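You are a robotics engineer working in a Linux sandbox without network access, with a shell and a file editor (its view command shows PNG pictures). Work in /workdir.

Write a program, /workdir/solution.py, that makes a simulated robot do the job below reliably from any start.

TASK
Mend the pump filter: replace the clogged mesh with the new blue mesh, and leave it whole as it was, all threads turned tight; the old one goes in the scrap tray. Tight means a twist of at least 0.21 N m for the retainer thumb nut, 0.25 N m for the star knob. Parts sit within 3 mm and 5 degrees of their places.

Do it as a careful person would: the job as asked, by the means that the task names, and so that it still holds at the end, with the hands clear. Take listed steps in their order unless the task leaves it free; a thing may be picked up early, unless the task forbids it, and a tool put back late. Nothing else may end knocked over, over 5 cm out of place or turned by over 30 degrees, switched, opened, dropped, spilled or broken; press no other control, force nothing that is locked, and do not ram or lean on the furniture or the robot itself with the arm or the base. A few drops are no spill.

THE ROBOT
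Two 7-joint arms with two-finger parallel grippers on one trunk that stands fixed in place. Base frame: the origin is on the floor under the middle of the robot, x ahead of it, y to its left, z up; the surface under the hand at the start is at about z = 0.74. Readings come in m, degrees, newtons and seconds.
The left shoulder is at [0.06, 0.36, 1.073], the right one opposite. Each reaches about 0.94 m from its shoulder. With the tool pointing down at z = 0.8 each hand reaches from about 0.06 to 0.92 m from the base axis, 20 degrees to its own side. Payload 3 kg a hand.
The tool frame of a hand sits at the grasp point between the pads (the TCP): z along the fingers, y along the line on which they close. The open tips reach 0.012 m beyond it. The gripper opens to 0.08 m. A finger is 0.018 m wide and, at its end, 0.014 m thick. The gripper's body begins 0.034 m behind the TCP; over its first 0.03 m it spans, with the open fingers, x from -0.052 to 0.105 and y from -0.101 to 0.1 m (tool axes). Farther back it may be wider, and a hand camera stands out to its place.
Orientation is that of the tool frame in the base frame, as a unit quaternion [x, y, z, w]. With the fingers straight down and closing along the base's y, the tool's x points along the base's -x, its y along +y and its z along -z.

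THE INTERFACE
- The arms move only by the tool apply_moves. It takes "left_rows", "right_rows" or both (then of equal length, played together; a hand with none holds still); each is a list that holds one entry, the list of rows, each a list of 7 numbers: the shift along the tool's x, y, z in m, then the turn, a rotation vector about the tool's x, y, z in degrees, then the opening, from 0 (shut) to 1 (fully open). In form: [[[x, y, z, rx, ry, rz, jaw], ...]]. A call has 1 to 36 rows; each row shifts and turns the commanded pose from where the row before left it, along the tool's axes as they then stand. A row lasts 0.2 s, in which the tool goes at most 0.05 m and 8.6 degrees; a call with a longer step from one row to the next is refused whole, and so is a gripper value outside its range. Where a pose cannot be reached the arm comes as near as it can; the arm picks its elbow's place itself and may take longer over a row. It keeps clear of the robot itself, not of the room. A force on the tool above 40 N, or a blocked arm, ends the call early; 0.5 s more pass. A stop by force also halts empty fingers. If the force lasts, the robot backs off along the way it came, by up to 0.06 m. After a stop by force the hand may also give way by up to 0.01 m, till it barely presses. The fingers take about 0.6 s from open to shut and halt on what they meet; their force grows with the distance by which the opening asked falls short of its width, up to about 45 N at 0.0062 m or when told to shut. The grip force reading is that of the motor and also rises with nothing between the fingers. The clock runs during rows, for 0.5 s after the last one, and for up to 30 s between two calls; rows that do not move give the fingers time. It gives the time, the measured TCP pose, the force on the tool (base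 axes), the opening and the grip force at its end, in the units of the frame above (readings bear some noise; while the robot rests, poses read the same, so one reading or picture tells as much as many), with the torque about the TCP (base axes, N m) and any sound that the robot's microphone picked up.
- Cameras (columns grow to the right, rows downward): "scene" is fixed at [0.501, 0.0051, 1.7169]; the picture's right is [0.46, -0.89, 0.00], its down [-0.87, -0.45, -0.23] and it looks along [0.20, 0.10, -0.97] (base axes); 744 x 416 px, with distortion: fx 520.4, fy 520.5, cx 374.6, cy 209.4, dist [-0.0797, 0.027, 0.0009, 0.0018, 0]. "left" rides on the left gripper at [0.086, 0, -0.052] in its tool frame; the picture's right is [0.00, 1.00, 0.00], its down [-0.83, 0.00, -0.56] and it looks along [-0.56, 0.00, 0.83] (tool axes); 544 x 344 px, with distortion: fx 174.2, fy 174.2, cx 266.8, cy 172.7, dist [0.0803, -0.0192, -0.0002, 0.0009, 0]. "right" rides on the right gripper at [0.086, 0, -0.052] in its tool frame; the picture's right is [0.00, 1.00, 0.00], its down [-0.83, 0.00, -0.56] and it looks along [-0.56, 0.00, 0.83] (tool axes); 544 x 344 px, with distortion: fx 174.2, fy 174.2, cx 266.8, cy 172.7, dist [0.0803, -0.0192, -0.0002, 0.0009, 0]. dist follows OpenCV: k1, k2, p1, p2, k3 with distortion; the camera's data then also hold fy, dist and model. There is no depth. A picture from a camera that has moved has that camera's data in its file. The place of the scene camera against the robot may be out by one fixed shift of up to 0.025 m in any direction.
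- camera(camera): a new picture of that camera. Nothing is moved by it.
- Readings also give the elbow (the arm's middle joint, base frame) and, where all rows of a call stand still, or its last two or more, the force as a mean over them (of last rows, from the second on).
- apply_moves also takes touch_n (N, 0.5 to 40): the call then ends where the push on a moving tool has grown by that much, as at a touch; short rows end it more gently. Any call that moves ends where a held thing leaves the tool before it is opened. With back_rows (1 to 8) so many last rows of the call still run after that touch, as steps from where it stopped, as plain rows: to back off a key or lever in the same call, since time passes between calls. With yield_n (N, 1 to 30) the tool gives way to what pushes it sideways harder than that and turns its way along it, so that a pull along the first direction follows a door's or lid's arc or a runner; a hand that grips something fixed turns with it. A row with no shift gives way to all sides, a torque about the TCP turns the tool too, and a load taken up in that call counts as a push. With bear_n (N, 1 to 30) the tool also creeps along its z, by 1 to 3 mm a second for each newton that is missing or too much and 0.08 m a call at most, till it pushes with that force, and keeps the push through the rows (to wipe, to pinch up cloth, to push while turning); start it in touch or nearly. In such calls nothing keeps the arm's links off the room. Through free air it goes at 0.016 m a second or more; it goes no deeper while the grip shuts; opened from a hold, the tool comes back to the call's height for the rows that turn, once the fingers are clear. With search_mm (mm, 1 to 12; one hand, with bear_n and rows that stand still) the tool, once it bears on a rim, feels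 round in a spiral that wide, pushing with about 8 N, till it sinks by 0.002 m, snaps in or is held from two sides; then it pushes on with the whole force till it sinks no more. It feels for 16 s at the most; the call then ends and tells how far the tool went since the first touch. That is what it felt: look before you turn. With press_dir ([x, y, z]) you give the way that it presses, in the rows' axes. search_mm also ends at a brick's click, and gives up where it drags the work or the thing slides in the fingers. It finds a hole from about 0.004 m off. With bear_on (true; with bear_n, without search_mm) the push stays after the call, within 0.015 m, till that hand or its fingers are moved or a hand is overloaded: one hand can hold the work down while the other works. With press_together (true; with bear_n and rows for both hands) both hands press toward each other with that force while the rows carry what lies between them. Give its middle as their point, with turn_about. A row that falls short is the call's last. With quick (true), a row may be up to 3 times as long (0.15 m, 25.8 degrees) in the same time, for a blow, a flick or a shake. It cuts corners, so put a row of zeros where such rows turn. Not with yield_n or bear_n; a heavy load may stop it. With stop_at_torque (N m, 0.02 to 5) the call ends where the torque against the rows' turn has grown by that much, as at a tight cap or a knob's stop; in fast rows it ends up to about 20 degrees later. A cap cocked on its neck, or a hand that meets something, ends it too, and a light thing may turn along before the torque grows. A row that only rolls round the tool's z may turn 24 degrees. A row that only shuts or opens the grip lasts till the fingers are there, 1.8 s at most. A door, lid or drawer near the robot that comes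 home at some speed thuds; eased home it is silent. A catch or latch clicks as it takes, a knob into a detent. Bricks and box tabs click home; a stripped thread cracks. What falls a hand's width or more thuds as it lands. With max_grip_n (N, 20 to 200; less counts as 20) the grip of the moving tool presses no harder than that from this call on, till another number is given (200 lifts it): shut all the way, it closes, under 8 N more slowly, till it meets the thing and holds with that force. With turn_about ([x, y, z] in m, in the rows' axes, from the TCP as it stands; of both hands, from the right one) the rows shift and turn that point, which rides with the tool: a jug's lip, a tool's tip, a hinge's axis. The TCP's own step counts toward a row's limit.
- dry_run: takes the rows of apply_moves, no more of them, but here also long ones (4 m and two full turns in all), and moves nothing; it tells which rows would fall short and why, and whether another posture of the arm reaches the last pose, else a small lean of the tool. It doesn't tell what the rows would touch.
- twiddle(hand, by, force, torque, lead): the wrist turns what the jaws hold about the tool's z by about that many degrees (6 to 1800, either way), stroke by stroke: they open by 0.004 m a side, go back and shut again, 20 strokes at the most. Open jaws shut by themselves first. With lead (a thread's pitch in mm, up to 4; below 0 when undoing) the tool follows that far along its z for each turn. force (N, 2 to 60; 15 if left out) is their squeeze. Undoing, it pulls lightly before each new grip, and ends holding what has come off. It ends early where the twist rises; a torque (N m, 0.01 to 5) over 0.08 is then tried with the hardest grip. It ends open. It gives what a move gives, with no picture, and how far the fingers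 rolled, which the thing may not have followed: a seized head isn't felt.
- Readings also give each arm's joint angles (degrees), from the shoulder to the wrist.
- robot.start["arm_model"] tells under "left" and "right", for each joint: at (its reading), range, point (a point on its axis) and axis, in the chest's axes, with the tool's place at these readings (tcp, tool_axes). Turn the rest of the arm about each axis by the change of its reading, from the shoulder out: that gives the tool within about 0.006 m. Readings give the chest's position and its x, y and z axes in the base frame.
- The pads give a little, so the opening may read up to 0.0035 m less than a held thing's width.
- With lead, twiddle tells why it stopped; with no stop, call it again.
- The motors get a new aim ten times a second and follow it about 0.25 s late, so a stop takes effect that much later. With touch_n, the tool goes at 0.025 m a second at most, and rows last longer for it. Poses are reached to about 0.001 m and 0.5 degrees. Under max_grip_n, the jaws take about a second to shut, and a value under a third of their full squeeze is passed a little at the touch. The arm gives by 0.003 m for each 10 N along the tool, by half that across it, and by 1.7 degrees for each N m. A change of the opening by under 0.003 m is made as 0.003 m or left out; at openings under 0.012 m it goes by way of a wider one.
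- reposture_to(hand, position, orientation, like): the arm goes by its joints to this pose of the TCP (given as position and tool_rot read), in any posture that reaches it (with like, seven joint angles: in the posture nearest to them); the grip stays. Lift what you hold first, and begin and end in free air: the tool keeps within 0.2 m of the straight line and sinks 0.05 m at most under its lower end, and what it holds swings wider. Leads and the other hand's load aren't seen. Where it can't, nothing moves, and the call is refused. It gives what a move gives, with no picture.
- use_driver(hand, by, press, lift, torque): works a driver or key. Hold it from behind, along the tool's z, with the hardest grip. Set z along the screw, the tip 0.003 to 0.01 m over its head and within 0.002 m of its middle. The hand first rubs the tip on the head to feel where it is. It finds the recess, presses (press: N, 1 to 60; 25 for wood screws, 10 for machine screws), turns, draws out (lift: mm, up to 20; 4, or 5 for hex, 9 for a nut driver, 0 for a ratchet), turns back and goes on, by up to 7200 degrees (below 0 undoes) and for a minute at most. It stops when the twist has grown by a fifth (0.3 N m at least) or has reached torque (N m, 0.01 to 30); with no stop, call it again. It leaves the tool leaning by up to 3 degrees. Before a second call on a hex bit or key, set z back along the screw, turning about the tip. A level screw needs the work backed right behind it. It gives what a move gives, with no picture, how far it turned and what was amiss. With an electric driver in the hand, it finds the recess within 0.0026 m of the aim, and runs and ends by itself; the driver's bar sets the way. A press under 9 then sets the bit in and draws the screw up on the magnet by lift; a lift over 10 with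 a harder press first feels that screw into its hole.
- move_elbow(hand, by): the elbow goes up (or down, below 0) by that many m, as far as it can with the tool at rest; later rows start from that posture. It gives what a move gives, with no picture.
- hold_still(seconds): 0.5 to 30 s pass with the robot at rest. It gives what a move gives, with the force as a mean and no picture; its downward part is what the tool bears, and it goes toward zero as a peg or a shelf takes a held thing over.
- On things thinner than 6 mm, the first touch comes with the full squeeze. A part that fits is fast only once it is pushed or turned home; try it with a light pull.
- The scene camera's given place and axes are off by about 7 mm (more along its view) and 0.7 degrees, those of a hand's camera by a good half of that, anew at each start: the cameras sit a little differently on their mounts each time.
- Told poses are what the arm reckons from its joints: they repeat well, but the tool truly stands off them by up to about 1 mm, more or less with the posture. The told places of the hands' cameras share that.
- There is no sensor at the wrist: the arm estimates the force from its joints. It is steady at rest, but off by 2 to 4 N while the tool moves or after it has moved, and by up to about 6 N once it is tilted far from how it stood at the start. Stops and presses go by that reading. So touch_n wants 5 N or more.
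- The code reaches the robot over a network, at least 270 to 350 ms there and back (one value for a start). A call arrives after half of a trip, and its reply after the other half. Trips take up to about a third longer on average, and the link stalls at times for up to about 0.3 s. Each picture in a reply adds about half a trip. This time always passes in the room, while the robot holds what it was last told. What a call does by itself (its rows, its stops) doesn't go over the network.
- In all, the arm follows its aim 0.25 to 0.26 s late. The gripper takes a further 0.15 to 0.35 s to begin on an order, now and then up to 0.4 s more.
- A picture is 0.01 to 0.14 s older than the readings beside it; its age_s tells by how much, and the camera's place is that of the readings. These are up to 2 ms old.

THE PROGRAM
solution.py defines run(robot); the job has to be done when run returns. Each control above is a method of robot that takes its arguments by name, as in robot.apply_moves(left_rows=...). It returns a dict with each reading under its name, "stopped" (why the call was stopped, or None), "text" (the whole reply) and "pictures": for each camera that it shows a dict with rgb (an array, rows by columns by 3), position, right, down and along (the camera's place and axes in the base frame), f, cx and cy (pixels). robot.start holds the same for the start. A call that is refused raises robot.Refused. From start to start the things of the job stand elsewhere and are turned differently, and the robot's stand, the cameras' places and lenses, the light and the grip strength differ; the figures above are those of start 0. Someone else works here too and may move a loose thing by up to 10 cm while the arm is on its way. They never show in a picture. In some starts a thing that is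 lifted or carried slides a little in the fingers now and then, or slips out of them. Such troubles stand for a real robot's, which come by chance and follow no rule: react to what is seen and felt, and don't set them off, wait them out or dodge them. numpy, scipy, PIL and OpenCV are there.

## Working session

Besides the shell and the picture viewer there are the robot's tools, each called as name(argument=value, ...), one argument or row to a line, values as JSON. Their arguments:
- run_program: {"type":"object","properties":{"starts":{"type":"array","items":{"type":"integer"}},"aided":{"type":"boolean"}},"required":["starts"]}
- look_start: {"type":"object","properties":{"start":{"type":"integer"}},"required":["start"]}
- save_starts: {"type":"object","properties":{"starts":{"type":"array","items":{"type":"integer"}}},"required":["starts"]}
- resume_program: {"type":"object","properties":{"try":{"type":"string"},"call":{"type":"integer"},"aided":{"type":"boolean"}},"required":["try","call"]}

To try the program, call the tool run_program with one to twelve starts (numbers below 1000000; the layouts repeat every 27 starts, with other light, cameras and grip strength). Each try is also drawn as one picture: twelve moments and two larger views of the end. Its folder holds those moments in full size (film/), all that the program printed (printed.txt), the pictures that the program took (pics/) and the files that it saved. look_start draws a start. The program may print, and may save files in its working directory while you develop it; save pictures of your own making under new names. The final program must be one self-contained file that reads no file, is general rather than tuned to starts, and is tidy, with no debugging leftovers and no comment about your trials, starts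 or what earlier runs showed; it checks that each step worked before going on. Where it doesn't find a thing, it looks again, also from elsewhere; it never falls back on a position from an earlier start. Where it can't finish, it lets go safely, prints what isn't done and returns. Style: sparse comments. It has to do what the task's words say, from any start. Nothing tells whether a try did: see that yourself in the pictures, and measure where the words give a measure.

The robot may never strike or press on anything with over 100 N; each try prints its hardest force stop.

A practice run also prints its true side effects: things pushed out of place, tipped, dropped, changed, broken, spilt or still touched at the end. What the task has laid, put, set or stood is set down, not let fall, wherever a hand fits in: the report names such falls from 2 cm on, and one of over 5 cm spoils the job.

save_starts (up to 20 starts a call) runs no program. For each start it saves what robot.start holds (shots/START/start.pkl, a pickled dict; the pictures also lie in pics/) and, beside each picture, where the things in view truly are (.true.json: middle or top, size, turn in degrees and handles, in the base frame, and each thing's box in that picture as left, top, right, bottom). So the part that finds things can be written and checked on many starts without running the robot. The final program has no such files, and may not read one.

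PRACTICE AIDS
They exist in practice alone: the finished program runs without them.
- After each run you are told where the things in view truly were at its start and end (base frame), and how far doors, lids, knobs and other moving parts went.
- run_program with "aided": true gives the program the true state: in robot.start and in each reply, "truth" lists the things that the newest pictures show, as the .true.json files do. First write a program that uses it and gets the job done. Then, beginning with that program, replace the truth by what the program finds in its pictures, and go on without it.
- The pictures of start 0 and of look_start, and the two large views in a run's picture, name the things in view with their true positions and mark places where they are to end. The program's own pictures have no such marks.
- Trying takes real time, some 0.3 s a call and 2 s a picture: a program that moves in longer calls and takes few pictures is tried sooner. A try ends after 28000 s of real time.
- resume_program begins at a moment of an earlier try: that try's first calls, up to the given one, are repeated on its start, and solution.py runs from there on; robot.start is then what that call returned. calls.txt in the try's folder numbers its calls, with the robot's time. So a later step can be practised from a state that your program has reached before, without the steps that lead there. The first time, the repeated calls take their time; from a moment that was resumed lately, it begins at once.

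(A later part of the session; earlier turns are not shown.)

```bash
cd /workdir; cat src/d_arm.py src/e_scene.py
```

```text
# ---------------------------------------------------------------- the arms

FULL_OPENING = 0.08
PLAY = 0.014  # how much wider than a part the fingers open
FLANGE, WRIST_OFFSET, UPPER_ARM, FOREARM, FOREARM_BEND = 0.207, 0.088, 0.3266, 0.3928, 12.1
ROLL_LOW, ROLL_HIGH, BEND_LOW = -200, 100, -28

# Points on the gripper's body, camera and wrist: x, y, z and radius
HAND_SHAPE = np.vstack([
    grid((-0.022, 0, 0.022), span(0.1, 0.02), [-0.034], [0]),
    grid((-0.034, 0.034), span(0.1, 0.025), [-0.065], [0]),
    grid([-0.052], (-0.02, 0, 0.02), [-0.05], [0]),
    grid((0.05, 0.075, 0.105), (-0.02, 0, 0.02), (-0.04, -0.07), [0]),
    grid([0], [0], (-0.13, -0.2), [0.055]),
])
FINGER_SHAPE = np.array([(0, 0.012), (0.014, 0.012), (0.02, -0.01), (0.03, -0.03)])  # outwards, z


class Arm:
    """An arm and its commanded pose. Its roll is the last joint's angle; its tilt leans it from plumb."""

    def __init__(self, robot, side):
        self.robot, self.side, self.reading = robot, side, robot.start
        self.sign = 1 if side == "right" else -1
        self.shoulder = np.add(robot.start["chest position"], robot.start["arm_model"][side]["point"][0])
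        self.rest = pose(self.shoulder + (0.36, -0.06 * self.sign, 0), DOWN)
        self.aim = self.pose
        self.opening = FULL_OPENING
        self.mount, self.calibrated = np.zeros(6), False
        self.load, self.load_pose = None, None
        self.haven = None  # a pose in which the load can be set down

    def read(self, name):
        return self.reading[f"{self.side}_{name}"]

    @property
    def pose(self):
        return pose(self.read("position"), Rotation.from_quat(self.read("tool_rot")).as_matrix())

    @property
    def roll(self):
        return self.angles(self.aim[None])[1][0]

    def outward(self, positions):
        return unit((positions - self.shoulder) * (1, 1, 0))

    def angles(self, poses):
        """Tilts and rolls of a stack of poses."""
        tilts = unit(np.cross(-UP, poses[:, :3, 2])) * angle_between(poses[:, :3, 2], -UP)[:, None]
        yaws = bearing((turns(-tilts) @ poses[:, :3, :3] @ DOWN)[..., 0])
        return tilts, (self.sign * (bearing(self.outward(poses[:, :3, 3])) - yaws) + 230) % 360 - 230

    def compose(self, positions, tilts, rolls):
        yaws = bearing(self.outward(positions)) - self.sign * rolls
        return pose(positions, turns(tilts) @ turns(yaws[:, None] * UP) @ DOWN)

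    def plumb(self, frame, roll):
        """The pose at a frame's origin with the fingers straight down."""
        return self.compose(frame[None, :3, 3], np.zeros((1, 3)), np.array([roll]))[0]

    def wrists(self, poses):
        flanges = poses[:, :3, 3] - FLANGE * poses[:, :3, 2]
        return flanges - WRIST_OFFSET * np.cross(poses[:, :3, 2], np.cross(UP, self.outward(flanges)))

    def slack(self, poses):
        """How far each pose lies within the arm's limits, a degree counting as a millimetre."""
        tilts, rolls = self.angles(poses)
        outward = self.outward(poses[:, :3, 3])
        line = self.wrists(poses) - self.shoulder
        length = np.linalg.norm(line, axis=1)
        cosine = (FOREARM ** 2 + length ** 2 - UPPER_ARM ** 2) / (2 * FOREARM * length)
        dip = np.degrees(np.arccos(cosine.clip(-1, 1)) - np.arcsin(line[:, 2] / length)) + FOREARM_BEND
        lean = (tilts * np.cross(outward, UP)).sum(1)
        bend, aside = 90 - dip - lean, abs((tilts * outward).sum(1))
        swivel = np.degrees(np.arctan2(aside, bend)) * (aside > 6)
        spare = [bend - BEND_LOW, lean + 30, 52 - lean, 55 - swivel, 46 - aside,
                 rolls - swivel - ROLL_LOW + 5, ROLL_HIGH + 5 - rolls - swivel]
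        return np.minimum(UPPER_ARM + FOREARM - 0.001 - length, np.min(spare, 0) / 1000)

    def outline(self, poses, opening):
        """Spheres that cover the hand and forearm at each pose, the fingertips first: middles and radii."""
        fingers = [(x, side * (opening / 2 + out), z) for out, z in FINGER_SHAPE
                   for side in (-1, 1) for x in (-0.009, 0.009)]
        wrists = self.wrists(poses)
        forearm = unit(UP * 0.8 - self.outward(wrists))
        points = np.hstack([apply(poses, np.vstack([fingers, HAND_SHAPE[:, :3]])),
                            np.stack([wrists + k * forearm for k in (0, 0.08)], 1)])
        return points, np.r_[np.zeros(len(fingers)), HAND_SHAPE[:, 3], 0.06, 0.06]

    def call(self, control, **arguments):
        """Run a control. Returns why it stopped, or an empty text."""
        self.reading = getattr(self.robot, control)(**arguments)
        stopped = self.reading["stopped"] or ""
        if self.load and "left the tool" in stopped:
            self.aim = self.pose
            raise Slip(f"the {self.load.name} slipped out of the fingers")
        return stopped

    def play(self, rows, **options):
        """Run rows of shift, turn and opening. Returns whether a stop that was asked for ended them."""
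        for first in range(0, len(rows), 36):
            batch = [[*map(float, row[:6]), float(row[6] / FULL_OPENING)] for row in rows[first:first + 36]]
            self.opening = batch[-1][6] * FULL_OPENING
            stopped = self.call("apply_moves", **{f"{self.side}_rows": [batch]}, **options)
            for row in batch:
                self.aim = self.aim @ pose(row[:3], turn(*row[3:6]))
            if "now the measured one" in self.reading["text"] or "bear_n" in options:
                self.aim = self.pose
            elif stopped:  # a touch, on a plumb line
                self.aim[2, 3] = self.pose[2, 3]
            if stopped and "asked" not in stopped and "search_mm" not in options:
                raise Mishap(stopped)
            if stopped:
                return True
        return False

    def rows(self, poses, step):
        rows, last = [], self.aim
        for target in poses:
            change = np.linalg.inv(last) @ target
            shift, swing = change[:3, 3], turn_vector(change[:3, :3])
            only_rolls = np.linalg.norm(shift) < 1e-5 and np.linalg.norm(swing[:2]) < 1e-3
            count = int(max(np.linalg.norm(shift) / step, np.linalg.norm(swing) / (23.9 if only_rolls else 8.5))) + 1
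            rows += [[*(shift / count) @ turn(*swing * k / count), *swing / count, self.opening] for k in range(count)]
            last = target
        return rows

    def move(self, target, step=0.02, **options):
        return self.play(self.rows([target], step), **options)

    def settle(self, gain=0.0):
        """See that the arm is at its aim. Friction causes small sideways errors, so only gain of them is believed."""
        target = self.aim
        for tries_left in (2, 1, 0):
            shift, swing = self.pose[:3, 3] - self.aim[:3, 3], turn_vector(self.pose[:3, :3] @ self.aim[:3, :3].T)
            if np.linalg.norm(shift) < 0.004 and np.linalg.norm(swing) < 2.5:
                self.aim = nudged(self.aim, np.r_[shift * (gain, gain, 0.7), swing * gain])[0]
                return
            self.aim = self.pose
            if tries_left:
                self.move(target)
        raise Mishap(f"the {self.side} arm fell short of its aim")

    def set_opening(self, opening, **options):
        self.play([[0] * 6 + [opening]], **options)

    def let_go(self):
        self.load = None
        self.set_opening(min(self.read("gripper_width") + PLAY, FULL_OPENING))

    def turn_rows(self, angle, opening, advance=0.0, step=23.9):
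        count = int(abs(angle) / step) + 1
        return [[0, 0, advance / count, 0, 0, angle / count, opening]] * count

    def twist(self, angle, torque, pitch):
        """Screw down what is between the fingers by at most an angle. Returns whether the torque was reached."""
        stopped = self.call("twiddle", hand=self.side, by=angle, force=40, torque=torque, lead=pitch * 1000)
        self.aim, self.opening = self.pose, min(self.read("gripper_width"), FULL_OPENING)
        return "torque asked" in stopped

    def view(self, picture=None):
        picture = picture or self.robot.camera(camera=self.side)["pictures"][self.side]
        return View(picture, self.pose, self.read("gripper_width"), self.mount)


# ---------------------------------------------------------------- the bench

@dataclass
class Solid:
    """An upright prism on the table, its footprint a rectangle grown by a radius."""
    frame: np.ndarray
    half: tuple
    radius: float
    top: float

    def gap(self, points):
        local = abs((points[..., :2] - self.frame[:2, 3]) @ self.frame[:2, :2]) - self.half
        return np.linalg.norm(np.maximum(local, 0), axis=-1) + np.minimum(local.max(-1), 0) - self.radius


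def part_solid(part, frame):
    footprint = flat(*frame[:2, 3], 0, bearing(frame[:3, 2]))
    if lies(frame):
        return Solid(footprint, (part.length / 2, part.radius), 0, frame[2, 3] + part.radius)
    return Solid(footprint, (0, 0), part.radius, frame[2, 3] + part.length / 2)


def clearance(solids, points, radii, tips=0):
    """Room around each set of spheres, up to 0.025. The first tips of them may come closer from above."""
    gain = np.where(np.arange(len(radii)) < tips, 8, 1)
    room = np.minimum((gain * (points[..., 2] - TABLE) - radii).min(1), 0.025)
    lowest = points[..., 2].min(0) - radii
    for solid in solids:
        low = lowest < solid.top + 0.025
        gaps = np.maximum(solid.gap(points[:, low]), gain[low] * (points[:, low, 2] - solid.top)) - radii[low]
        room = np.minimum(room, gaps.min(1, initial=1))
    return room


class Scene:
    """Where the things were last seen."""

    def __init__(self):
        self.fixtures = {}
        self.leaflet = None
        self.stack = {part: part.seat for part in (OLD_MESH, RETAINER, NUT, BOWL, KNOB)}  # heights on the stud
        self.loose = {}

    @property
    def block(self):
        return self.fixtures["block"]

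    def on_stud(self, height):
        return flat(*self.block[:2, 3], height)

    def floors(self):
        shapes = (("board", BOARD, BOARD_TOP), ("tray", TRAY, TRAY_FLOOR), ("block", PLATE, PLATE_TOP + 0.003),
                  ("block", BODY, BODY_TOP))
        return [Solid(self.fixtures[name], half, 0, top) for name, half, top in shapes if name in self.fixtures]

    def solids(self, without=None, column=True):
        if "block" not in self.fixtures:
            return [Solid(flat(0.75, 0), (0.25, 0.6), 0, STUD_TOP)]
        found = self.floors() + [Solid(self.block, (0.078, 0.013), 0, BODY_TOP)]
        if column:
            found += [Solid(self.block, (0, 0), 0.006, STUD_TOP), Solid(self.block, (0, 0), 0.014, BODY_TOP + 0.014)]
            found += [part_solid(part, self.on_stud(height)) for part, height in self.stack.items()]
        if "board" in self.fixtures:
            found += [Solid(self.fixtures["board"] @ flat(x, y), (0, 0), 0.012, BOARD_TOP + 0.012)
                      for x, y in grid((-0.077, 0.077), (-0.077, 0.077))]
        if "tray" in self.fixtures:
            for side in (-1, 1):
                found += [Solid(self.fixtures["tray"] @ flat(side * TRAY[0], 0), (0, TRAY[1]), 0.005, TRAY_RIM),
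                          Solid(self.fixtures["tray"] @ flat(0, side * TRAY[1]), (TRAY[0], 0), 0.005, TRAY_RIM)]
        return found + [part_solid(part, frame) for part, frame in self.loose.items() if part is not without]

    def floor(self, points):
        """The points, each at the height of the surface under it."""
        points = np.c_[points[:, :2], np.full(len(points), TABLE)]
        for solid in self.floors():
            points[solid.gap(points) < 0, 2] = solid.top
        return points

    def in_tray(self, frame):
        return frame[2, 3] < TRAY_FLOOR + 0.035 and Solid(self.fixtures["tray"], TRAY, 0, 0).gap(frame[:3, 3]) < -0.012

    def resting_places(self, part, points, headings):
        """Poses in which a part fits on the points, standing or lying along headings, and how roomy they are."""
        points = self.floor(points)
        lying = attitudes(part, [0])[1]
        frames = np.vstack([pose(points) @ standing for standing in attitudes(part, [])]
                           + [pose(points, turns(h[:, None] * UP)) @ lying for h in headings])
        floors = np.resize(points[:, 2], len(frames))
        axes = apply(frames, np.outer((-1, 0, 1), UP * part.length / 2))
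        room = np.zeros(len(frames))
        for solid in self.solids(part):
            gap = solid.gap(axes).min(1) - part.radius
            wanted = 0.09 if solid.top > BODY_TOP else 0.025
            room += np.where(solid.top > floors, np.where(gap > 0.008, np.minimum(gap - wanted, 0), -np.inf), 0)
        for other, frame in self.loose.items():
            if other is not part:
                room += np.minimum(distance(frames, frame) - 0.04 - min(2 * part.length, 0.1), 0)
        return frames[room > -np.inf], room[room > -np.inf]

    def tray_places(self, part, arms):
        points = apply(self.fixtures["tray"], grid(span(0.04, 0.01), span(0.02, 0.01), [0]))
        frames, room = self.resting_places(part, points, [bearing(-arm.outward(points)) for arm in arms])
        return frames, room - distance(frames, self.fixtures["tray"]) - 0.03 * lies(frames)

    def bench_places(self, part, arms):
        """Places to put a part by: best on the board and near the block, else on the table between fixtures."""
        floors = self.floors()
        corners = np.vstack([apply(floor.frame, box(floor.half, 0, 0)) for floor in floors])
        hull = cv2.convexHull(corners[:, :2].astype(np.float32))
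        points = apply(self.fixtures["board"], grid(span(0.7, 0.018), span(0.7, 0.018), [0]))
        between = np.array([cv2.pointPolygonTest(hull, (float(x), float(y)), True) > 0.035 for x, y, _ in points])
        gaps = np.array([floor.gap(points) for floor in floors])
        usable = (gaps[0] < -part.radius - 0.018) | (between & (gaps.min(0) > part.radius + 0.015))
        points = points[usable & (self.leaflet.gap(points) > 0.03)]
        headings = [bearing(side * arm.outward(points)) for arm in arms for side in (-1, 1)]
        frames, room = self.resting_places(part, points, headings)
        return frames, room - 0.15 * distance(frames, self.block) + 0.04 * (floors[0].gap(frames[:, :3, 3]) < 0)


# ---------------------------------------------------------------- choosing grasps

@dataclass(frozen=True)
class Grasp:
    lean: float     # of the hand from the part's axis; above 0 the camera is on the side of the part's top
    height: float   # of the grip on that axis, from the part's middle
    inset: float = 0.0   # how far the grasp point stays short of the axis
    fits_stud: bool = False
    endwise: bool = False
    tips_to: "Grasp" = None  # the part is set down on its edge, and tips over as if it had been held so

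    @property
    def hand(self):
        return pose(self.height * UP, turn(0, self.lean, 0) @ DOWN) @ flat(0, 0, -self.inset, 90 * self.endwise)

    def width(self, part):
        return part.length if self.endwise else 2 * part.radius


ON_RIM = Grasp(140, -0.006, 0.0065)
BY_ENDS = (Grasp(90, 0, 0.007, endwise=True), Grasp(-90, 0, 0.007, endwise=True))
MESH_GRASPS = (Grasp(42, 0.018, 0.003, True), Grasp(0, 0.022), Grasp(-25, 0.019), Grasp(-45, 0.02, 0.005),
               Grasp(90, 0, 0.002), Grasp(-90, 0, 0.002), Grasp(-65, 0, 0.003), Grasp(90, 0.02, 0.008), *BY_ENDS)
GRASPS = {
    KNOB: (Grasp(0, 0.0065, 0, True), Grasp(-22, 0.0078), Grasp(90, 0, 0.005, tips_to=Grasp(38, 0.016)),
           Grasp(154, -0.0075, tips_to=ON_RIM), Grasp(180, -0.005), *BY_ENDS),
    NUT: (Grasp(0, 0.008, 0, True), Grasp(-22, 0.0102), Grasp(90, 0, 0.008, tips_to=Grasp(38, 0.014)),
          Grasp(155, -0.009, tips_to=ON_RIM), Grasp(180, -0.007), *BY_ENDS),
    RETAINER: (Grasp(0, 0.0108, 0, True), Grasp(-22, 0.0122), Grasp(90, 0, 0.006, tips_to=Grasp(38, 0.015)), *BY_ENDS),
    BOWL: (Grasp(0, 0.032, 0, True), Grasp(-12, 0.032, 0, True), Grasp(-45, 0.033), Grasp(135, -0.033), Grasp(90, 0),
           Grasp(-90, 0), Grasp(-65, 0), Grasp(90, 0.03), Grasp(-90, -0.03), Grasp(180, -0.035)),
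    OLD_MESH: MESH_GRASPS,
    NEW_MESH: MESH_GRASPS,
}


def stud_lift(part):
    """Rise of a seated part that takes it clear of the stud."""
    return STUD_TOP - part.foot + (0.02 if part.length > 0.03 else 0.013)


def hand_poses(scene, part, arm, grasp, frames, at_stud, thorough=False):
    """For each pose of the part the easiest pose of the hand, and its ease: -inf where there is none."""
    ups = np.where(lies(frames)[:, None], UP, arm.outward(frames[:, :3, 3]))
    axes = frames[:, :3, 2]
    across = unit(np.cross(axes, ups))
    frames = pose(frames[:, :3, 3], np.stack([np.cross(across, axes), across, axes], -1))
    spins = np.arange(0, 360, 15 if grasp.lean % 180 == 0 or thorough else 180)
    hands = (frames[:, None] @ pose(rotation=turns(spins[:, None] * UP)) @ grasp.hand).reshape(-1, 4, 4)
    slack = np.minimum(arm.slack(hands), arm.slack(shifted(hands, z=stud_lift(part) if at_stud else 0.06)))
    ease = np.full(len(hands), -np.inf)
    reached = np.flatnonzero(slack > -0.001 * at_stud) if grasp.fits_stud or not at_stud else []
    if len(reached):
        points, radii = arm.outline(hands[reached], grasp.width(part) + PLAY)
        room = clearance(scene.solids(part, not at_stud), points, radii, 8)
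        tilts, rolls = arm.angles(hands[reached])
        awkward = abs((tilts * arm.outward(hands[reached, :3, 3])).sum(1)) + 100 * abs(hands[reached, 2, 1])
        ease[reached] = (np.where(room > (0.003 if thorough else 0.006), room, -np.inf)
                         + np.minimum(clearance([scene.leaflet], points[:, 16:], radii[16:]), 0)
                         + np.minimum(slack[reached], 0.015) - 5e-4 * awkward - 1e-5 * abs(rolls - arm.roll))
    best = ease.reshape(-1, len(spins)).argmax(1) + np.arange(len(frames)) * len(spins)
    return hands[best], ease[best]


def plan_move(scene, part, source, goal, arms):
    """The next move that takes a part towards its goal, or None: arm, grasp, both hand poses, where it ends.

    Works back from the goal over places on the bench. A part that is put by must be able to come back.
    """
    holds = [(arm, grasp) for arm in arms for grasp in GRASPS[part]]
    costs = 0.003 * np.arange(len(holds))
    sources = np.array([source] + [source @ pose(rotation=DOWN)] * part.two_ended)
    targets, worth = scene.tray_places(part, arms) if goal == "tray" else (scene.on_stud(part.seat)[None], 0)
    starts = [hand_poses(scene, part, *hold, sources, part in scene.stack, part in scene.loose) for hold in holds]
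    ends = [hand_poses(scene, part, arm, grasp.tips_to or grasp, targets, goal != "tray") for arm, grasp in holds]
    for depth in range(5):
        values = np.array([ease + worth for _, ease in ends]) - costs[:, None]
        totals = values.max(1) + [ease.max() for _, ease in starts]
        if totals.max() > -np.inf and (depth or goal != "bench"):
            k = totals.argmax()
            start, end = starts[k][0][starts[k][1].argmax()], ends[k][0][values[k].argmax()]
            return (*holds[k], start, end, "bench" if depth else goal)
        if not depth:
            places, comfort = scene.bench_places(part, arms)
            picks = [hand_poses(scene, part, *hold, places, False) for hold in holds]
            ends = [hand_poses(scene, part, arm, grasp.tips_to, places, False) if grasp.tips_to else pick
                    for (arm, grasp), pick in zip(holds, picks)]
        worth = comfort + np.max([ease + value for (_, ease), value in zip(picks, values.max(1))], 0)
    return None
```

```bash
cd /workdir; cat src/f_job.py
```

```text
# ---------------------------------------------------------------- the job

STEPS = ((KNOB, "bench"), (BOWL, "bench"), (NUT, "bench"), (RETAINER, "bench"), (OLD_MESH, "tray"),
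         (NEW_MESH, "stud"), (RETAINER, "stud"), (NUT, "stud"), (BOWL, "stud"), (KNOB, "stud"), (OLD_MESH, "tray"))
GRIP_FORCE = {KNOB: 200, BOWL: 45, NUT: 200, RETAINER: 30, OLD_MESH: 25, NEW_MESH: 25}
SEATED, TIGHT = 0.3, 0.45  # twists in N m
STROKE = ROLL_HIGH - ROLL_LOW
THREAD_TURNS = 6


class Job:
    def __init__(self, robot):
        self.robot = robot
        self.arms = [Arm(robot, "right"), Arm(robot, "left")]
        self.scene = Scene()
        self.views = []  # the latest pictures
        self.tight = set()
        self.last_seen = {}  # where parts were when they went missing
        self.unsettled = set()  # parts to set down afresh: they have fallen or are in the way

    # ------------------------------------------------------------ moving

    def travel(self, arm, target):
        """Go to a pose, passing over everything on the way."""
        for other in self.arms:
            if other is not arm and target is not arm.rest and distance(other.aim, other.rest) > 0.01:
                self.travel(other, other.rest)
        ends = np.array([arm.aim, target])
        tilts, rolls = arm.angles(ends)
        first, last = np.c_[ends[:, :3, 3], tilts, rolls]
        step = 0.025 if arm.load else 0.04
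        count = int(max(distance(*ends) / step, np.linalg.norm(tilts[1] - tilts[0]) / 6)) + 1
        extra = np.sign(last[6] - first[6]) * max(abs(last[6] - first[6]) - 6 * count - 10, 0)
        descends = arm.load and first[2] > last[2] + 0.05
        start, end, extra = (last, first, -extra) if descends else (first, last, extra)
        rolled = start + extra * np.eye(7)[6]
        rolling = np.linspace(start, rolled, int(abs(extra) / 23) + 2 if extra else 1)
        route = np.vstack([rolling, np.linspace(rolled, end, count + 1)[1:]])
        if arm.load:  # carry it low
            route[1:-1, 2] = min(first[2] + 0.025, last[2])
        path = arm.compose(route[:, :3], route[:, 3:6], route[:, 6])

        points, radii = arm.outline(path, arm.opening)
        margin = 0.01
        if arm.load:
            part = arm.load
            hull = apply(path @ arm.load_pose, drum(part.radius, -part.length / 2, part.length / 2))
            points, radii = np.hstack([points, hull]), np.r_[radii, np.zeros(hull.shape[1])]
            margin = stud_lift(part) + part.foot - STUD_TOP - 0.002
        under = np.full(points.shape[:2], TABLE)
        for solid in self.scene.solids():
            under = np.maximum(under, np.where(solid.gap(points) < radii + 0.025, solid.top, 0))
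        needed = route[:, 2] + np.maximum((under + margin + radii - points[..., 2]).max(1), 0)
        needed = np.maximum(needed, np.maximum(np.r_[needed[1:], 0], np.r_[0, needed[:-1]]))
        needed[:len(rolling)] = needed[:len(rolling)].max()
        path[:, 2, 3] = np.minimum(np.maximum.accumulate(needed), np.maximum.accumulate(needed[::-1])[::-1])
        path = path[::-1] if descends else path
        poses = [path[0]] * 2 * int(path[0, 2, 3] > first[2] + 0.001) + list(path[1:])
        poses += [path[-1], target] * int(path[-1, 2, 3] > last[2] + 0.001)
        arm.play(arm.rows(poses, step * 1.2))
        arm.settle()

    def lower(self, arm, target):
        """Go down until something is touched, a little past target at most. Returns the height left."""
        for _ in range(2):
            height = arm.aim[2, 3] - target[2, 3]
            way = [shifted(target, z=z) for z in (height, min(height, 0.005), -0.001, -0.003, -0.005) if z <= height]
            arm.play(arm.rows(way, 0.005), touch_n=6.5)
            height = arm.pose[2, 3] - target[2, 3]
            if height < 0.002:
                break
        return height

    # ------------------------------------------------------------ looking

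    def viewpoint(self, arm, point, away, unlike):
        """The best pose from which to look at a point, with a roll unlike the given ones, or None."""
        extra, lean, roll = grid((0, 0.03, 0.07), (0, 12, 25, 38), range(ROLL_LOW, ROLL_HIGH + 1, 15)).T
        outward = arm.outward(point)
        tilts = lean[:, None] * np.cross(outward, UP)
        hands = arm.compose(point + (away + extra)[:, None] * (turns(tilts) @ UP), tilts, roll)
        solids = self.scene.solids()
        room = clearance(solids, *arm.outline(hands, arm.opening))
        eyes = apply(hands, np.array([[0.086, 0, -0.052]]))
        sight = point + np.linspace(0.1, 0.7, 9)[:, None] * (eyes - point)
        hidden = clearance([solid for solid in solids if solid.gap(point) > 0], sight, np.zeros(9))
        cost = extra + 0.002 * lean + 0.0001 * abs(roll - arm.roll) + 5 * np.maximum(0.018 - hidden, 0)
        cost += 2 * np.maximum(-clearance([self.scene.leaflet], *arm.outline(hands, arm.opening)), 0)
        for other in unlike:
            cost += 0.003 * np.maximum(85 - abs((roll - other + 180) % 360 - 180), 0)
        cost[(room < 0.012) | (arm.slack(hands) < 0.003)] = np.inf
        return hands[cost.argmin()] if cost.min() < np.inf else None

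    def snap(self, arm):
        view = arm.view()
        self.views = self.views[-2:] + [view]
        return view

    def look(self, point, away=0.07, arm=None, unlike=()):
        """A picture of a point, and the arm that took it."""
        for arm in [arm] if arm else self.arms:
            hand = self.viewpoint(arm, point, away, unlike)
            if hand is not None:
                self.travel(arm, hand)
                return self.snap(arm), arm
        raise Mishap("no hand can get a view of the place")

    def look_round(self, point, away, count, arm=None):
        views, rolls = [], []
        for _ in range(count):
            view, arm = self.look(point, away, arm, rolls)
            views.append(view)
            rolls.append(arm.roll)
        return views, arm

    def overviews(self, first=()):
        """Pictures from high up, of place after place along the bench."""
        middle = self.scene.block[:2, 3] if "block" in self.scene.fixtures else (0.74, -0.08)
        tour = middle + np.array([(0, -0.12), (0, 0.08), (-0.02, -0.32), (-0.02, 0.28), (-0.15, -0.15), (-0.15, 0.1)])
        for x, y in [*first, *tour]:
            yield self.look_round(np.array([x, y, TABLE]), 0.21, 2, self.arms[int(y > 0.12)])[0]

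    def find(self, name, views):
        """Find the block, board or tray in the views, or else by looking about."""
        place = find_fixture(views, name)
        tour = self.overviews()
        while place is None:
            views = next(tour, None)
            if views is None:
                raise Mishap(f"the {name} was not found")
            place = find_fixture(views, name)
        self.scene.fixtures[name] = place

    def check_fixture(self, name, arm=None):
        self.find(name, self.look_round(self.scene.fixtures[name][:3, 3] + TABLE * UP, 0.2, 1, arm)[0])

    def column_radius(self):
        return max([0.021] + [part.radius for part in self.scene.stack])

    def measure_block(self, arm=None):
        """Measure the block's pose from several sides; an arm's first time also finds its camera's error."""
        scene, arm = self.scene, arm or self.arms[0]
        for _ in range(3):
            views, _ = self.look_round(scene.on_stud(STUD_TOP - 0.04)[:3, 3], 0.09, 2 if arm.calibrated else 4, arm)
            block, score = self.fit_block(arm, views, scene.block)
            if score < 0.6:
                self.find("block", views)
                block, score = self.fit_block(arm, views, scene.block)
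            moved = distance(block, scene.block)
            LOG("block", block[:2, 3], "%.1f score %.2f moved %.1f" % (bearing(block[:3, 0]), score, moved * 1000))  #DBG
            if score >= 0.6:
                scene.fixtures["block"] = block
                if distance(views[-1].hand, block) < 0.07:
                    arm.mount, arm.calibrated = views[-1].error, True
                    return views
        raise Mishap("the block could not be measured")

    def fit_block(self, arm, views, guess):
        if arm.calibrated:
            return fit_block(views, guess, self.column_radius())[:2]
        block, score, mount = fit_block(views, guess, self.column_radius(), mount=np.zeros(6))
        if KNOB in self.scene.stack:
            mark = KNOB.bore, self.scene.stack[KNOB] + KNOB.length / 2
            block, score, mount = fit_block(views, block, self.column_radius(), mount=mount, mark=mark)
        LOG("mount", arm.side, mount[:3] * 1000, mount[3:])  #DBG
        return block, score

    def search_floor(self, part, views, centre, reach):
        points = self.scene.floor(grid(span(reach, 0.004), span(reach, 0.004)) + centre)
        for other, frame in self.scene.loose.items():
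            if other is not part:
                points = points[part_solid(other, frame).gap(points) > 0]
        in_reach = np.min([np.linalg.norm((points - arm.shoulder)[:, :2], axis=1) for arm in self.arms], 0) < 0.92
        points = points[in_reach & (points[:, 0] > 0.45) & (distance(pose(points), self.scene.block) > 0.025)]
        return search_part(part, views, points)

    def examine(self, part, frame, count):
        """The pose of a loose part from close by, or None if it isn't near the given one."""
        views, rolls, arm = [], [], None
        for _ in range(count + 1):
            self.scene.loose[part] = frame
            view, arm = self.look(frame[:3, 3], 0.06 + part.length / 2, arm, rolls)
            views.append(view)
            rolls.append(arm.roll)
            found = [fit_resting(part, frame, views, 0.006)] + self.search_floor(part, views, frame[:2, 3], 0.03)
            frame, score = max(found, key=lambda item: item[1])
            LOG("examine", part.name, frame[:3, 3], frame[:3, 2], "scores", np.array([f[1] for f in found[:4]]).round(2))  #DBG
            if score < 0.45 or score > 0.68 and len(views) >= count:
                break
        if score < 0.6:
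            self.last_seen[part] = self.scene.loose.pop(part)
            return None
        self.scene.loose[part] = frame
        return frame

    def search(self, part):
        """Look for a loose part: in the latest pictures, where it went missing, and then all over the bench."""
        tried = []
        first = [self.last_seen[part][:2, 3]] if part in self.last_seen else []
        for views in chain([self.views], self.overviews(first)):
            found = self.search_floor(part, views, self.scene.block[:2, 3] - (0.02, 0.1), 0.6)
            LOG("search", part.name, [(f[:3, 3].round(3).tolist(), round(f[2, 2]), round(s, 2)) for f, s in found[:4]])  #DBG
            for guess, score in found[:3]:
                if score > 0.55 and all(distance(guess, other) > 0.03 for other in tried):
                    tried.append(guess)
                    with suppress(Mishap):
                        if self.examine(part, guess, 2) is not None:
                            return self.scene.loose[part]
                    self.scene.loose.pop(part, None)
        self.last_seen[part] = self.scene.block
        raise Mishap(f"the {part.name} was not found")

    def find_on_stud(self, part):
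        views = self.measure_block()
        heights = np.arange(part.seat - 0.003, STUD_TOP + part.length / 2, 0.001)
        options = np.array([self.scene.on_stud(height) for height in heights])
        frame, score = fit_part(part, options, views, (0.0005, 0.0005, 0.002, 0, 0, 0))
        LOG("on stud", part.name, "%.1f mm over seat" % ((frame[2, 3] - part.seat) * 1000),  #DBG
            (frame[:2, 3] - self.scene.block[:2, 3]) * 1000, "score %.2f" % score)  #DBG
        if score < 0.48:
            return None
        self.scene.stack[part] = part.seat if abs(frame[2, 3] - part.seat) < 0.0025 else frame[2, 3]
        return self.scene.on_stud(self.scene.stack[part])

    def locate(self, part, count):
        """Where a part is now: on the stud, near its last place, or anywhere on the bench."""
        scene, frame = self.scene, None
        if part in scene.loose:
            frame = self.examine(part, scene.loose[part], count)
        elif part in scene.stack or part in self.last_seen and distance(self.last_seen[part], scene.block) < 0.04:
            frame = self.find_on_stud(part)
            if frame is None:
                scene.stack.pop(part, None)
        return self.search(part) if frame is None else frame

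    def survey(self):
        self.views = [arm.view(self.robot.start["pictures"][arm.side]) for arm in self.arms]
        first_views = list(self.views)
        self.scene.leaflet = Solid(flat(1.2, 0), (0, 0), 0, TABLE)
        for name in ("block", "board", "tray"):
            self.find(name, first_views)
        self.scene.leaflet = Solid(flat(*self.scene.block[:2, 3] + (0.29, 0)), (0.15, 0.2), 0, TABLE + 0.25)
        self.measure_block()
        self.views = []
        self.check_fixture("board", self.arms[0])
        self.search(NEW_MESH)

    # ------------------------------------------------------------ handling

    def grip(self, arm, part, width):
        arm.set_opening(0, max_grip_n=GRIP_FORCE[part])
        if not -0.007 < arm.read("gripper_width") - width < 0.003:
            raise Mishap(f"the fingers missed the {part.name}")

    def reach(self, arm, part, hand, lift):
        """Bring the open fingers down round a part."""
        self.travel(arm, shifted(hand, z=lift))
        for _ in range(2):
            if not arm.move(hand, 0.005, touch_n=8) or arm.pose[2, 3] < hand[2, 3] + 0.003:
                arm.settle(0.5)
                if abs(arm.aim[2, 3] - hand[2, 3]) > 0.0012:
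                    arm.move(hand)
                return
        raise Mishap(f"the fingers met something on the way to the {part.name}")

    def stroke(self, arm, part, angle, **options):
        """Turn a threaded part by an angle, following its thread. Returns whether the torque stopped it."""
        rows = arm.turn_rows(angle, 0, part.pitch * angle / 360)
        return arm.play(rows, **options)

    def wind_back(self, arm, part, height, roll):
        """Let go of a threaded part and take it again at another roll."""
        opening = 2 * part.radius + PLAY
        arm.play([[0] * 6 + [opening]] + arm.turn_rows(arm.sign * (roll - arm.roll), opening))
        arm.settle()
        arm.move(arm.plumb(self.scene.on_stud(height), roll))
        self.grip(arm, part, 2 * part.radius)

    def draw_up(self, arm, rise, force):
        """Lift what is held, unless it resists; then it is left where it was. Returns whether it came."""
        start = arm.aim
        resists = arm.move(shifted(start, z=rise), 0.003 if rise < 0.02 else 0.005, touch_n=force)
        LOG("draw up", rise, resists, "rose %.1f" % ((arm.pose[2, 3] - start[2, 3]) * 1000), arm.read("wrist_force"))  #DBG
        if resists or arm.pose[2, 3] < start[2, 3] + rise - 0.006 or arm.read("wrist_force")[2] < -11:
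            arm.move(start, 0.005)
            return False
        return True

    def unscrew(self, arm, part, grasp):
        height, start = self.scene.stack[part], ROLL_HIGH if arm.sign > 0 else ROLL_LOW
        top = max(part.seat + THREAD_TURNS * part.pitch, height)
        arm.play([[0] * 7] * 4 + arm.turn_rows(-70, 0, step=10), bear_n=15)  # pressed, or the block may turn along
        height += part.pitch * 70 / 360
        for _ in range(14):
            self.wind_back(arm, part, min(height, top) + grasp.height, start)
            self.stroke(arm, part, -STROKE)
            height += part.pitch * STROKE / 360
            if height > top and self.draw_up(arm, 0.014, 8):
                return
        raise Mishap(f"the {part.name} does not come off")

    def screw_down(self, arm, part, grasp):
        """Run a part down from the start of its thread, and tighten it."""
        start = ROLL_LOW if arm.sign > 0 else ROLL_HIGH
        seat = part.seat + grasp.height
        for left in np.arange(THREAD_TURNS - STROKE / 360, 0.5, -STROKE / 360):
            stopped = self.stroke(arm, part, STROKE, stop_at_torque=0.45)
            LOG("stroke", "%.1f left, height over seat %.1f" % (left, (arm.pose[2, 3] - seat) * 1000), stopped)  #DBG
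            self.wind_back(arm, part, seat + left * part.pitch, start)
            if stopped:
                break
        for _ in range(5):
            # The fingers may slide before the last twist is reached; the lesser one is then tried again.
            if arm.twist(720, SEATED, part.pitch) and (arm.twist(25, TIGHT, part.pitch) or arm.twist(25, SEATED, part.pitch)):
                self.tight.add(part)
                return
            self.wind_back(arm, part, seat, start)
        raise Mishap(f"the {part.name} does not come tight")

    def pick(self, arm, part, grasp, hand):
        scene = self.scene
        threaded = part in scene.stack and part.pitch
        if threaded:
            hand = arm.plumb(hand, ROLL_HIGH if arm.sign > 0 else ROLL_LOW)
        top = STUD_TOP if part in scene.stack else part_solid(part, scene.loose[part]).top
        arm.opening = grasp.width(part) + PLAY
        self.reach(arm, part, hand, max(top + 0.024 - hand[2, 3], 0.02))
        self.grip(arm, part, grasp.width(part))
        if threaded:
            self.tight.discard(part)
            self.unscrew(arm, part, grasp)
        scene.stack.pop(part, None)
        scene.loose.pop(part, None)
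        arm.load, arm.load_pose = part, np.linalg.inv(grasp.hand)
        self.lift_off(arm)

    def lift_off(self, arm):
        """Draw the held part straight up if it is on the stud."""
        part, frame = arm.load, arm.aim @ arm.load_pose
        rise = part.seat + stud_lift(part) - frame[2, 3]
        if rise > 0.001 and distance(frame, self.scene.block) < 0.015 and not self.draw_up(arm, rise, 13):
            self.scene.stack[part] = frame[2, 3]
            arm.let_go()
            raise Mishap(f"the {part.name} sticks on the stud")

    def put_down(self, arm, hand):
        part = arm.load
        self.travel(arm, shifted(hand, z=0.03))
        arm.view(); LOG("in hand", part.name, (arm.pose @ arm.load_pose)[:3, 3])  #DBG
        height = self.lower(arm, hand)
        LOG("put down", part.name, "height %.1f" % (height * 1000))  #DBG
        self.scene.loose[part] = hand @ arm.load_pose
        self.unsettled.discard(part)
        arm.let_go()

    def put_on_stud(self, arm, grasp, hand):
        scene, part = self.scene, arm.load
        if part.pitch:
            hand = arm.plumb(hand, ROLL_LOW if arm.sign > 0 else ROLL_HIGH)
        self.travel(arm, shifted(hand, z=stud_lift(part)))
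        view = arm.view()
        LOG("in hand", part.name, (arm.pose @ arm.load_pose)[:3, 3])  #DBG
        view.hide(apply(view.hand @ arm.load_pose, drum(part.radius, -part.length / 2, part.length / 2)))
        block, score = self.fit_block(arm, [view], scene.block)
        LOG("hover block", (block[:2, 3] - scene.block[:2, 3]) * 1000, "score %.2f" % score)  #DBG
        if score < 0.4 or distance(block, scene.block) > 0.005:
            raise Mishap("the block is not where it was")
        tip = STUD_TOP - part.foot
        if not arm.move(shifted(hand, z=tip + 0.003), 0.004, touch_n=7):
            arm.settle(0.5)
        height = self.lower(arm, hand)
        LOG("put on stud", part.name, "height %.1f" % (height * 1000))  #DBG
        if height > THREAD_TURNS * part.pitch + 0.003:
            arm.play([[0] * 7] * 3, bear_n=8, search_mm=4, press_dir=(-UP @ arm.aim[:3, :3]).tolist())
            height = self.lower(arm, shifted(arm.aim, z=hand[2, 3] - arm.aim[2, 3]))
            LOG("after search", part.name, "height %.1f" % (height * 1000))  #DBG
        if height > tip - 0.0015:
            raise Mishap(f"the {part.name} does not go onto the stud")
        scene.stack[part], arm.load = part.seat, None
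        if part.pitch:
            self.screw_down(arm, part, grasp)
        arm.let_go()

    def recover(self):
        """Set down whatever is held, and open the fingers."""
        for arm in self.arms:
            if arm.load:
                self.lift_off(arm)
                self.put_down(arm, arm.haven)
            elif arm.opening < 0.045:
                arm.set_opening(min(max(arm.read("gripper_width") + 0.02, 0.046), FULL_OPENING))

    def note_slip(self):
        for arm in self.arms:
            if arm.load:
                self.last_seen[arm.load] = arm.pose @ arm.load_pose
                self.unsettled.add(arm.load)
                arm.load, self.views = None, []

    def arrived(self, part, frame, goal):
        if part in self.scene.stack:
            return goal == "stud" and self.scene.stack[part] == part.seat and (part in self.tight or not part.pitch)
        if goal == "tray":
            return self.scene.in_tray(frame) and part not in self.unsettled
        return goal == "bench" and frame[2, 2] > 0.7 and part not in self.unsettled

    def advance(self, part, goal, make_room=True):
        """Make the next move with a part, or return True if it is where it belongs."""
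        if goal == "tray":
            self.check_fixture("tray")
        frame = self.locate(part, 1 if goal == "bench" and part not in self.unsettled else 2)
        LOG("@ bring", part.name, goal, frame[:3, 3], frame[:3, 2])  #DBG
        if self.arrived(part, frame, goal):
            return True
        on_stud = part in self.scene.stack
        stage = "bench" if goal == "stud" and (on_stud or part in self.unsettled) else goal
        plan = (plan_move(self.scene, part, frame, stage, self.arms[:1])
                or plan_move(self.scene, part, frame, stage, self.arms))
        if plan is None:
            for other, place in self.scene.loose.items():
                if other is not part and other.length > 0.03 and distance(place, frame) < 0.125 and make_room:
                    self.unsettled.add(other)
                    self.advance(other, "bench", False)
                    return False
            self.unsettled.discard(part)
            self.last_seen[part] = self.scene.loose.pop(part, frame)
            raise Mishap(f"no hand can move the {part.name} from where it is")
        arm, grasp, start, end, place = plan
        LOG("@ plan", arm.side, grasp, start[:3, 3], end[:3, 3], place)  #DBG
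        arm.haven = end if on_stud else start
        self.pick(arm, part, grasp, start)
        if place == "stud":
            self.put_on_stud(arm, grasp, end)
        else:
            self.put_down(arm, end)
        return False

    def bring(self, part, goal):
        """Move a part to the bench, the tray or its seat on the stud, and see that it is there."""
        troubled, mishaps = False, 0
        for _ in range(20):
            try:
                if troubled:
                    self.recover()
                    for lost in self.unsettled - {part, *self.scene.stack, *self.scene.loose}:
                        self.locate(lost, 1)
                    if goal == "stud" and part in self.scene.loose:
                        self.measure_block()
                    troubled = False
                if self.advance(part, goal):
                    return
            except Mishap as mishap:
                print(f"{part.name}: {mishap}")
                LOG("@ MISHAP", part.name, mishap)  #DBG
                if isinstance(mishap, Slip):
                    self.note_slip()
                troubled, mishaps = True, mishaps + 1
                if mishaps > 5:
                    break
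        raise Mishap(f"the {part.name} could not be brought to the {goal}")

    def withdraw(self):
        with suppress(Mishap, self.robot.Refused):
            self.recover()
        for arm in self.arms:
            with suppress(Mishap, self.robot.Refused):
                self.travel(arm, arm.rest)


def run(robot):
    robot = Spy(robot)  #DBG
    job = Job(robot)
    steps = list(STEPS)
    try:
        job.survey()
        while steps:
            job.bring(*steps[0])
            steps.pop(0)
        print("The filter is mended.")
    except (Mishap, robot.Refused) as trouble:
        print(f"Stopped: {trouble}. Not done:", ", ".join(f"{part.name} to the {goal}" for part, goal in steps))
    job.withdraw()
```

```bash
cd /workdir; cat dev/build.py dev/spy.py dev/vt.py dev/v.py dev/show.py dev/t16.py dev/e9.py
```

```text
import sys, glob
# build.py [final] [extra.py]
final = 'final' in sys.argv
s = ''.join(open(f).read() for f in sorted(glob.glob('/workdir/src/*.py')))
if final:
    s = ''.join(l for l in s.splitlines(True) if not l.rstrip().endswith('#DBG'))
else:
    s += open('/workdir/dev/spy.py').read()
    for f in sys.argv[1:]: s += open('/workdir/dev/' + f).read()
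compile(s, 'solution.py', 'exec')
open('/workdir/solution.py', 'w').write(s)
print(len(s.splitlines()), 'lines')


import pickle, time
np.set_printoptions(precision=4, suppress=True, linewidth=200)
T0 = time.time()
def LOG(*a):
    with open('log.txt', 'a') as f: print(*a, file=f)
class Spy:
    """Development only: logs each call and keeps each picture with the readings beside it."""
    def __init__(s, robot):
        s.robot, s.start, s.Refused, s.last, s.n, s.seen = robot, robot.start, robot.Refused, robot.start, 0, {}
        s.truth(robot.start)
    def truth(s, r):
        t = r.get('truth')
        for th in (t['things'] if isinstance(t, dict) else t or []):
            if 'centre' not in th or th['centre'][2] < 0.7 and 'mesh' not in th['name'] and 'retainer' not in th['name'] and 'knob' not in th['name'] and 'bowl' not in th['name']: continue
            k = (tuple(th['centre']), th.get('tilt'), th.get('yaw') if 'block' in th['name'] or th['name'] in ('star knob', 'retainer thumb nut') else 0)
            if s.seen.get(th['name']) != k: LOG('   truth', th['name'], th['centre'], 'yaw', th.get('yaw'), 'tilt', th.get('tilt'))
            s.seen[th['name']] = k
    def camera(s, camera):
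        r = s.robot.camera(camera=camera); s.n += 1
        d = dict(r['pictures'][camera]); d['truth'] = r.get('truth'); d['side'] = camera
        for h in ('left', 'right'):
            d[h+'_p'] = np.array(s.last[h+'_position']); d[h+'_R'] = Rotation.from_quat(s.last[h+'_tool_rot']).as_matrix(); d[h+'_w'] = s.last[h+'_gripper_width']
        pickle.dump(d, open('x_%03d.pkl' % s.n, 'wb'))
        LOG('#%d picture' % s.n, camera); s.truth(r)
        return r
    def __getattr__(s, name):
        def call(**k):
            try: r = getattr(s.robot, name)(**k)
            except s.Refused as e:
                LOG('REFUSED', name, e); raise
            s.n += 1
            if 'left_position' not in r:
                LOG('#%d' % s.n, name, r.get('text')); return r
            s.last = r
            h = k.get('hand') or ('left' if 'left_rows' in k else 'right')
            rows = k.get(h + '_rows', [[]])[0]
            R = Rotation.from_quat(r[h+'_tool_rot']).as_matrix()
            LOG('#%d [%.0f] t %.1f' % (s.n, time.time() - T0, r['clock']), name if name != 'apply_moves' else '%d rows' % len(rows), h[0], ' '.join('%s=%s' % (a, b) for a, b in k.items() if not a.endswith(('rows', 'hand', 'dir'))),
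                'p', r[h+'_position'], 'tilt %.1f' % angle_between(R[:, 2], -UP), 'F', r[h+'_wrist_force'], 'Tz', r[h+'_wrist_torque'][2], 'w', r[h+'_gripper_width'], 'g', r[h+'_finger_force'], 'q', [round(q) for q in r[h+'_joint angles'][4:]], 'STOP ' + r['stopped'][:60] if r['stopped'] else '')
            for l in r['text'].split('\n'):
                if not l.startswith(('left_', 'right_', 'chest', 'clock')) and not any(w in l for w in ('allow a turn', 'stops so far', 'as much as was asked')) and l.strip(): LOG('   >>', l[:300])
            return r
        return call
import pickle, numpy as np, sys, time
def LOG(*a):
    if VERB: print(*a)
VERB=True
for f in ('a_base','b_vision','c_parts','d_arm','e_scene','f_job'):
    try: exec(open(f'/workdir/src/{f}.py').read())
    except FileNotFoundError: pass
np.set_printoptions(precision=2, suppress=True, linewidth=200)
def load(r,n): return pickle.load(open(f'/workdir/runs/{r}/x_{n}.pkl','rb'))
def tru(c,name):
    t=c['truth']; t=t['things'] if isinstance(t,dict) else t
    t=[x for x in t if x['name']==name]; return t[0] if t else None
def mkview(c,mount=np.zeros(6),h='right'): 
    v=View(c,pose(c[h+'_p'],c[h+'_R']),c[h+'_w'],mount); v.rgb=c['rgb']; return v
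def shot(i,h='right'):
    S=pickle.load(open(f'/workdir/shots/{i}/start.pkl','rb')); c=S['pictures'][h]
    v=View(c,pose(S[h+'_position'],Rotation.from_quat(S[h+'_tool_rot']).as_matrix()),.08,np.zeros(6)); v.rgb=c['rgb']; return v
def draw(v,items,sc=3,crop=None):
    im=v.rgb[:,:,::-1].copy(); im[v.clear==0]=im[v.clear==0]*0.6+(0,0,60)
    im=cv2.resize(im,None,fx=sc,fy=sc,interpolation=cv2.INTER_CUBIC)
    for px,col in items:
        for p in px.reshape(-1,2): cv2.circle(im,tuple(np.round((p+.5)*sc-.5).astype(int).tolist()),1,col,-1)
    if crop is not None:
        x,y,w,h=[int(a*sc) for a in crop]; im=np.pad(im,((h,h),(w,w),(0,0)))[max(y,-h)+h:,max(x,-w)+w:][:h,:w]; im=np.pad(im,((0,h-im.shape[0]),(0,w-im.shape[1]),(0,0)))
    return im
def sheet(ims,cols,f='/workdir/tmp/m1.png'):
    ims=list(ims)
    while len(ims)%cols: ims.append(ims[0]*0)
    cv2.imwrite(f,np.vstack([np.hstack(ims[j:j+cols]) for j in range(0,len(ims),cols)]))
import sys,re
# v.py RUN from to [all] : log lines between call numbers;  v.py RUN find WORD
ls=open(f'/workdir/runs/{sys.argv[1]}/log.txt').read().split('\n')
KEEP=('filter block','mesh','filter bowl','star knob','retainer')
n=0
for l in ls:
    m=re.match(r'#(\d+)',l)
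    if m: n=int(m.group(1))
    if l.startswith('   truth') and not any(k in l for k in KEEP): continue
    l=l.replace('np.float64','').replace('Grasp(lean=','G(').replace('height=','').replace('inset=','').replace('fits_stud=','')
    if sys.argv[2]=='find':
        if re.search(sys.argv[3],l): print(n,l[:170])
    elif int(sys.argv[2])<=n<=int(sys.argv[3]):
        if len(sys.argv)>4:
            l=re.sub(r' \[\d+\] t',' t',l); l=re.sub(r' STOP .*',' STOP',l); print(l[:185].replace(', ',' '))
        elif not m and not l.startswith('   >>'): print(n,l[:150])
# show.py scale cols run:call ...   (crop with @x,y,w,h)
import sys,pickle,cv2,numpy as np
sc,cols=float(sys.argv[1]),int(sys.argv[2]); ims=[]
for a in sys.argv[3:]:
    a,_,crop=a.partition('@'); r,n=a.split(':'); im=pickle.load(open('/workdir/runs/%s/x_%03d.pkl'%(r,int(n)),'rb'))['rgb'][:,:,::-1]
    if crop: x,y,w,h=map(int,crop.split(',')); im=im[y:y+h,x:x+w]
    im=cv2.resize(im,None,fx=sc,fy=sc,interpolation=cv2.INTER_CUBIC); cv2.putText(im,a,(3,14),0,.5,(255,0,255),1); ims.append(im)
while len(ims)%cols: ims.append(ims[0]*0)
cv2.imwrite('/workdir/tmp/m1.png',np.vstack([np.hstack(ims[j:j+cols]) for j in range(0,len(ims),cols)]))
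# planner: dropped parts at random places and attitudes
from vt import *
import vt
from lay import L
class Rb: pass
vt.VERB=False
rng=np.random.default_rng(int(sys.argv[1]))
fails=0;n=0;why=[]
for i in map(int,sys.argv[2:]) if sys.argv[2:] else range(27):
    rb=Rb(); rb.start=pickle.load(open(f'/workdir/shots/{i}/start.pkl','rb')); job=Job(rb); sc=job.scene
    vs=[shot(i),shot(i,'left')]
    for nm in ('block','board','tray'): sc.fixtures[nm]=find_fixture(vs,nm)
    b=L[i]['pump filter block']; sc.fixtures['block']=flat(*b['centre'][:2],0,b['yaw'])
    sc.leaflet=Solid(flat(*sc.block[:2,3]+(.29,0)),(.15,.2),0,TABLE+.25)
    m=L[i]['blue mesh']; sc.loose[NEW_MESH]=flat(*m['centre']) if m['tilt']<45 else pose(m['centre'],turn(0,0,80)@turn(0,90,0))
    s='%2d'%i; t0=time.time()
    for part,goal in STEPS[:4]:
        f=sc.on_stud(part.seat)
        p=plan_move(sc,part,f,goal,job.arms[:1]) or plan_move(sc,part,f,goal,job.arms)
        arm,g,st,en,place=p
        sc.stack.pop(part)
        for kind in ([2,1] if part is not RETAINER else [1]):
            for _ in range(200):
                u=rng.uniform(.1,1.1); pt=sc.floor(((1-u)*st[:3,3]+u*en[:3,3]+rng.normal(0,.03,3))[None])[0]
                f=pose(pt)@attitudes(part,[rng.uniform(0,360)])[kind]
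                pts=apply(f,np.outer((-1,0,1),UP*part.length/2))
                if all(x.gap(pts).min()>part.radius for x in sc.solids(part) if x.top>pt[2]+.001): break
            s+=' | %s@%.2f,r%.2f:'%(part.name.split()[-1][:2],distance(f,sc.block),np.linalg.norm((f[:3,3]-job.arms[0].shoulder)[:2])); n+=1
            for k in range(5):
                sc.loose[part]=f
                p=plan_move(sc,part,f,'bench',job.arms[:1]) or plan_move(sc,part,f,'bench',job.arms)
                if p is None:
                    src=np.array([f]+[f@pose(rotation=DOWN)]*part.two_ended)
                    ok=[(a.side[0],g_.lean) for a in job.arms for g_ in GRASPS[part] if hand_poses(sc,part,a,g_,src,False)[1].max()>-np.inf]
                    near=min([(distance(f,o),q.name[:4]) for q,o in sc.loose.items() if q is not part and q.length>.03])
                    why.append('%d %s kind %d block %.2f tall %.2f %s picks %s'%(i,part.name,kind,distance(f,sc.block),*near,ok)); s+=' NONE'; fails+=1; break
                a,gg,_,e,_=p; f=e@np.linalg.inv((gg.tips_to or gg).hand); s+=' %s%d'%('L' if a.side=='left' else '',gg.lean)
                if f[2,2]>.7: break
        sc.loose[part]=en@np.linalg.inv(g.hand)
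    pass
print(fails,n); print('\n'.join(why))


CHAOS = dict(p=0.4, most=4, parts=None)
def run(robot):
    robot = Spy(robot)
    rng = np.random.default_rng(int(abs(robot.start['right_position'][0] * 1e4 + robot.start['left_position'][1] * 1e7)) + CHAOS.get('seed', 0))
    plain_play, plain_travel = Arm.play, Job.travel
    state = dict(n=0, armed=False, done=set())
    def travel(self, arm, target):
        key = (arm.load, len(steps))
        state['armed'] = bool(arm.load) and key not in state['done'] and state['n'] < CHAOS['most'] and rng.random() < CHAOS['p'] and (not CHAOS['parts'] or arm.load in CHAOS['parts'])
        if arm.load: state['done'].add(key)
        try: plain_travel(self, arm, target)
        finally: state['armed'] = False
    def play(self, rows, **o):
        if state['armed'] and self.load:
            state['armed'] = False; state['n'] += 1
            k = int(len(rows) * rng.uniform(0.25, 0.8))
            rows = [list(r) for r in rows[:k + 3]]
            for r in rows[k:]: r[6] = 2 * self.load.radius + 0.012
            if len(rows) > 36: plain_play(self, rows[:-30]); rows = rows[-30:]
            plain_play(self, rows); self.set_opening(0)
            LOG('@ CHAOS dropped', self.load.name, self.pose[:3, 3])
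            raise Slip('chaos')
        return plain_play(self, rows, **o)
    Arm.play, Job.travel = play, travel
    job = Job(robot); steps = list(STEPS)
    try:
        job.survey()
        while steps:
            job.bring(*steps[0]); steps.pop(0)
        print("The filter is mended.")
    except (Mishap, robot.Refused) as trouble:
        print(f"Stopped: {trouble}. Not done:", ", ".join(f"{part.name} to the {goal}" for part, goal in steps))
    job.withdraw()
```

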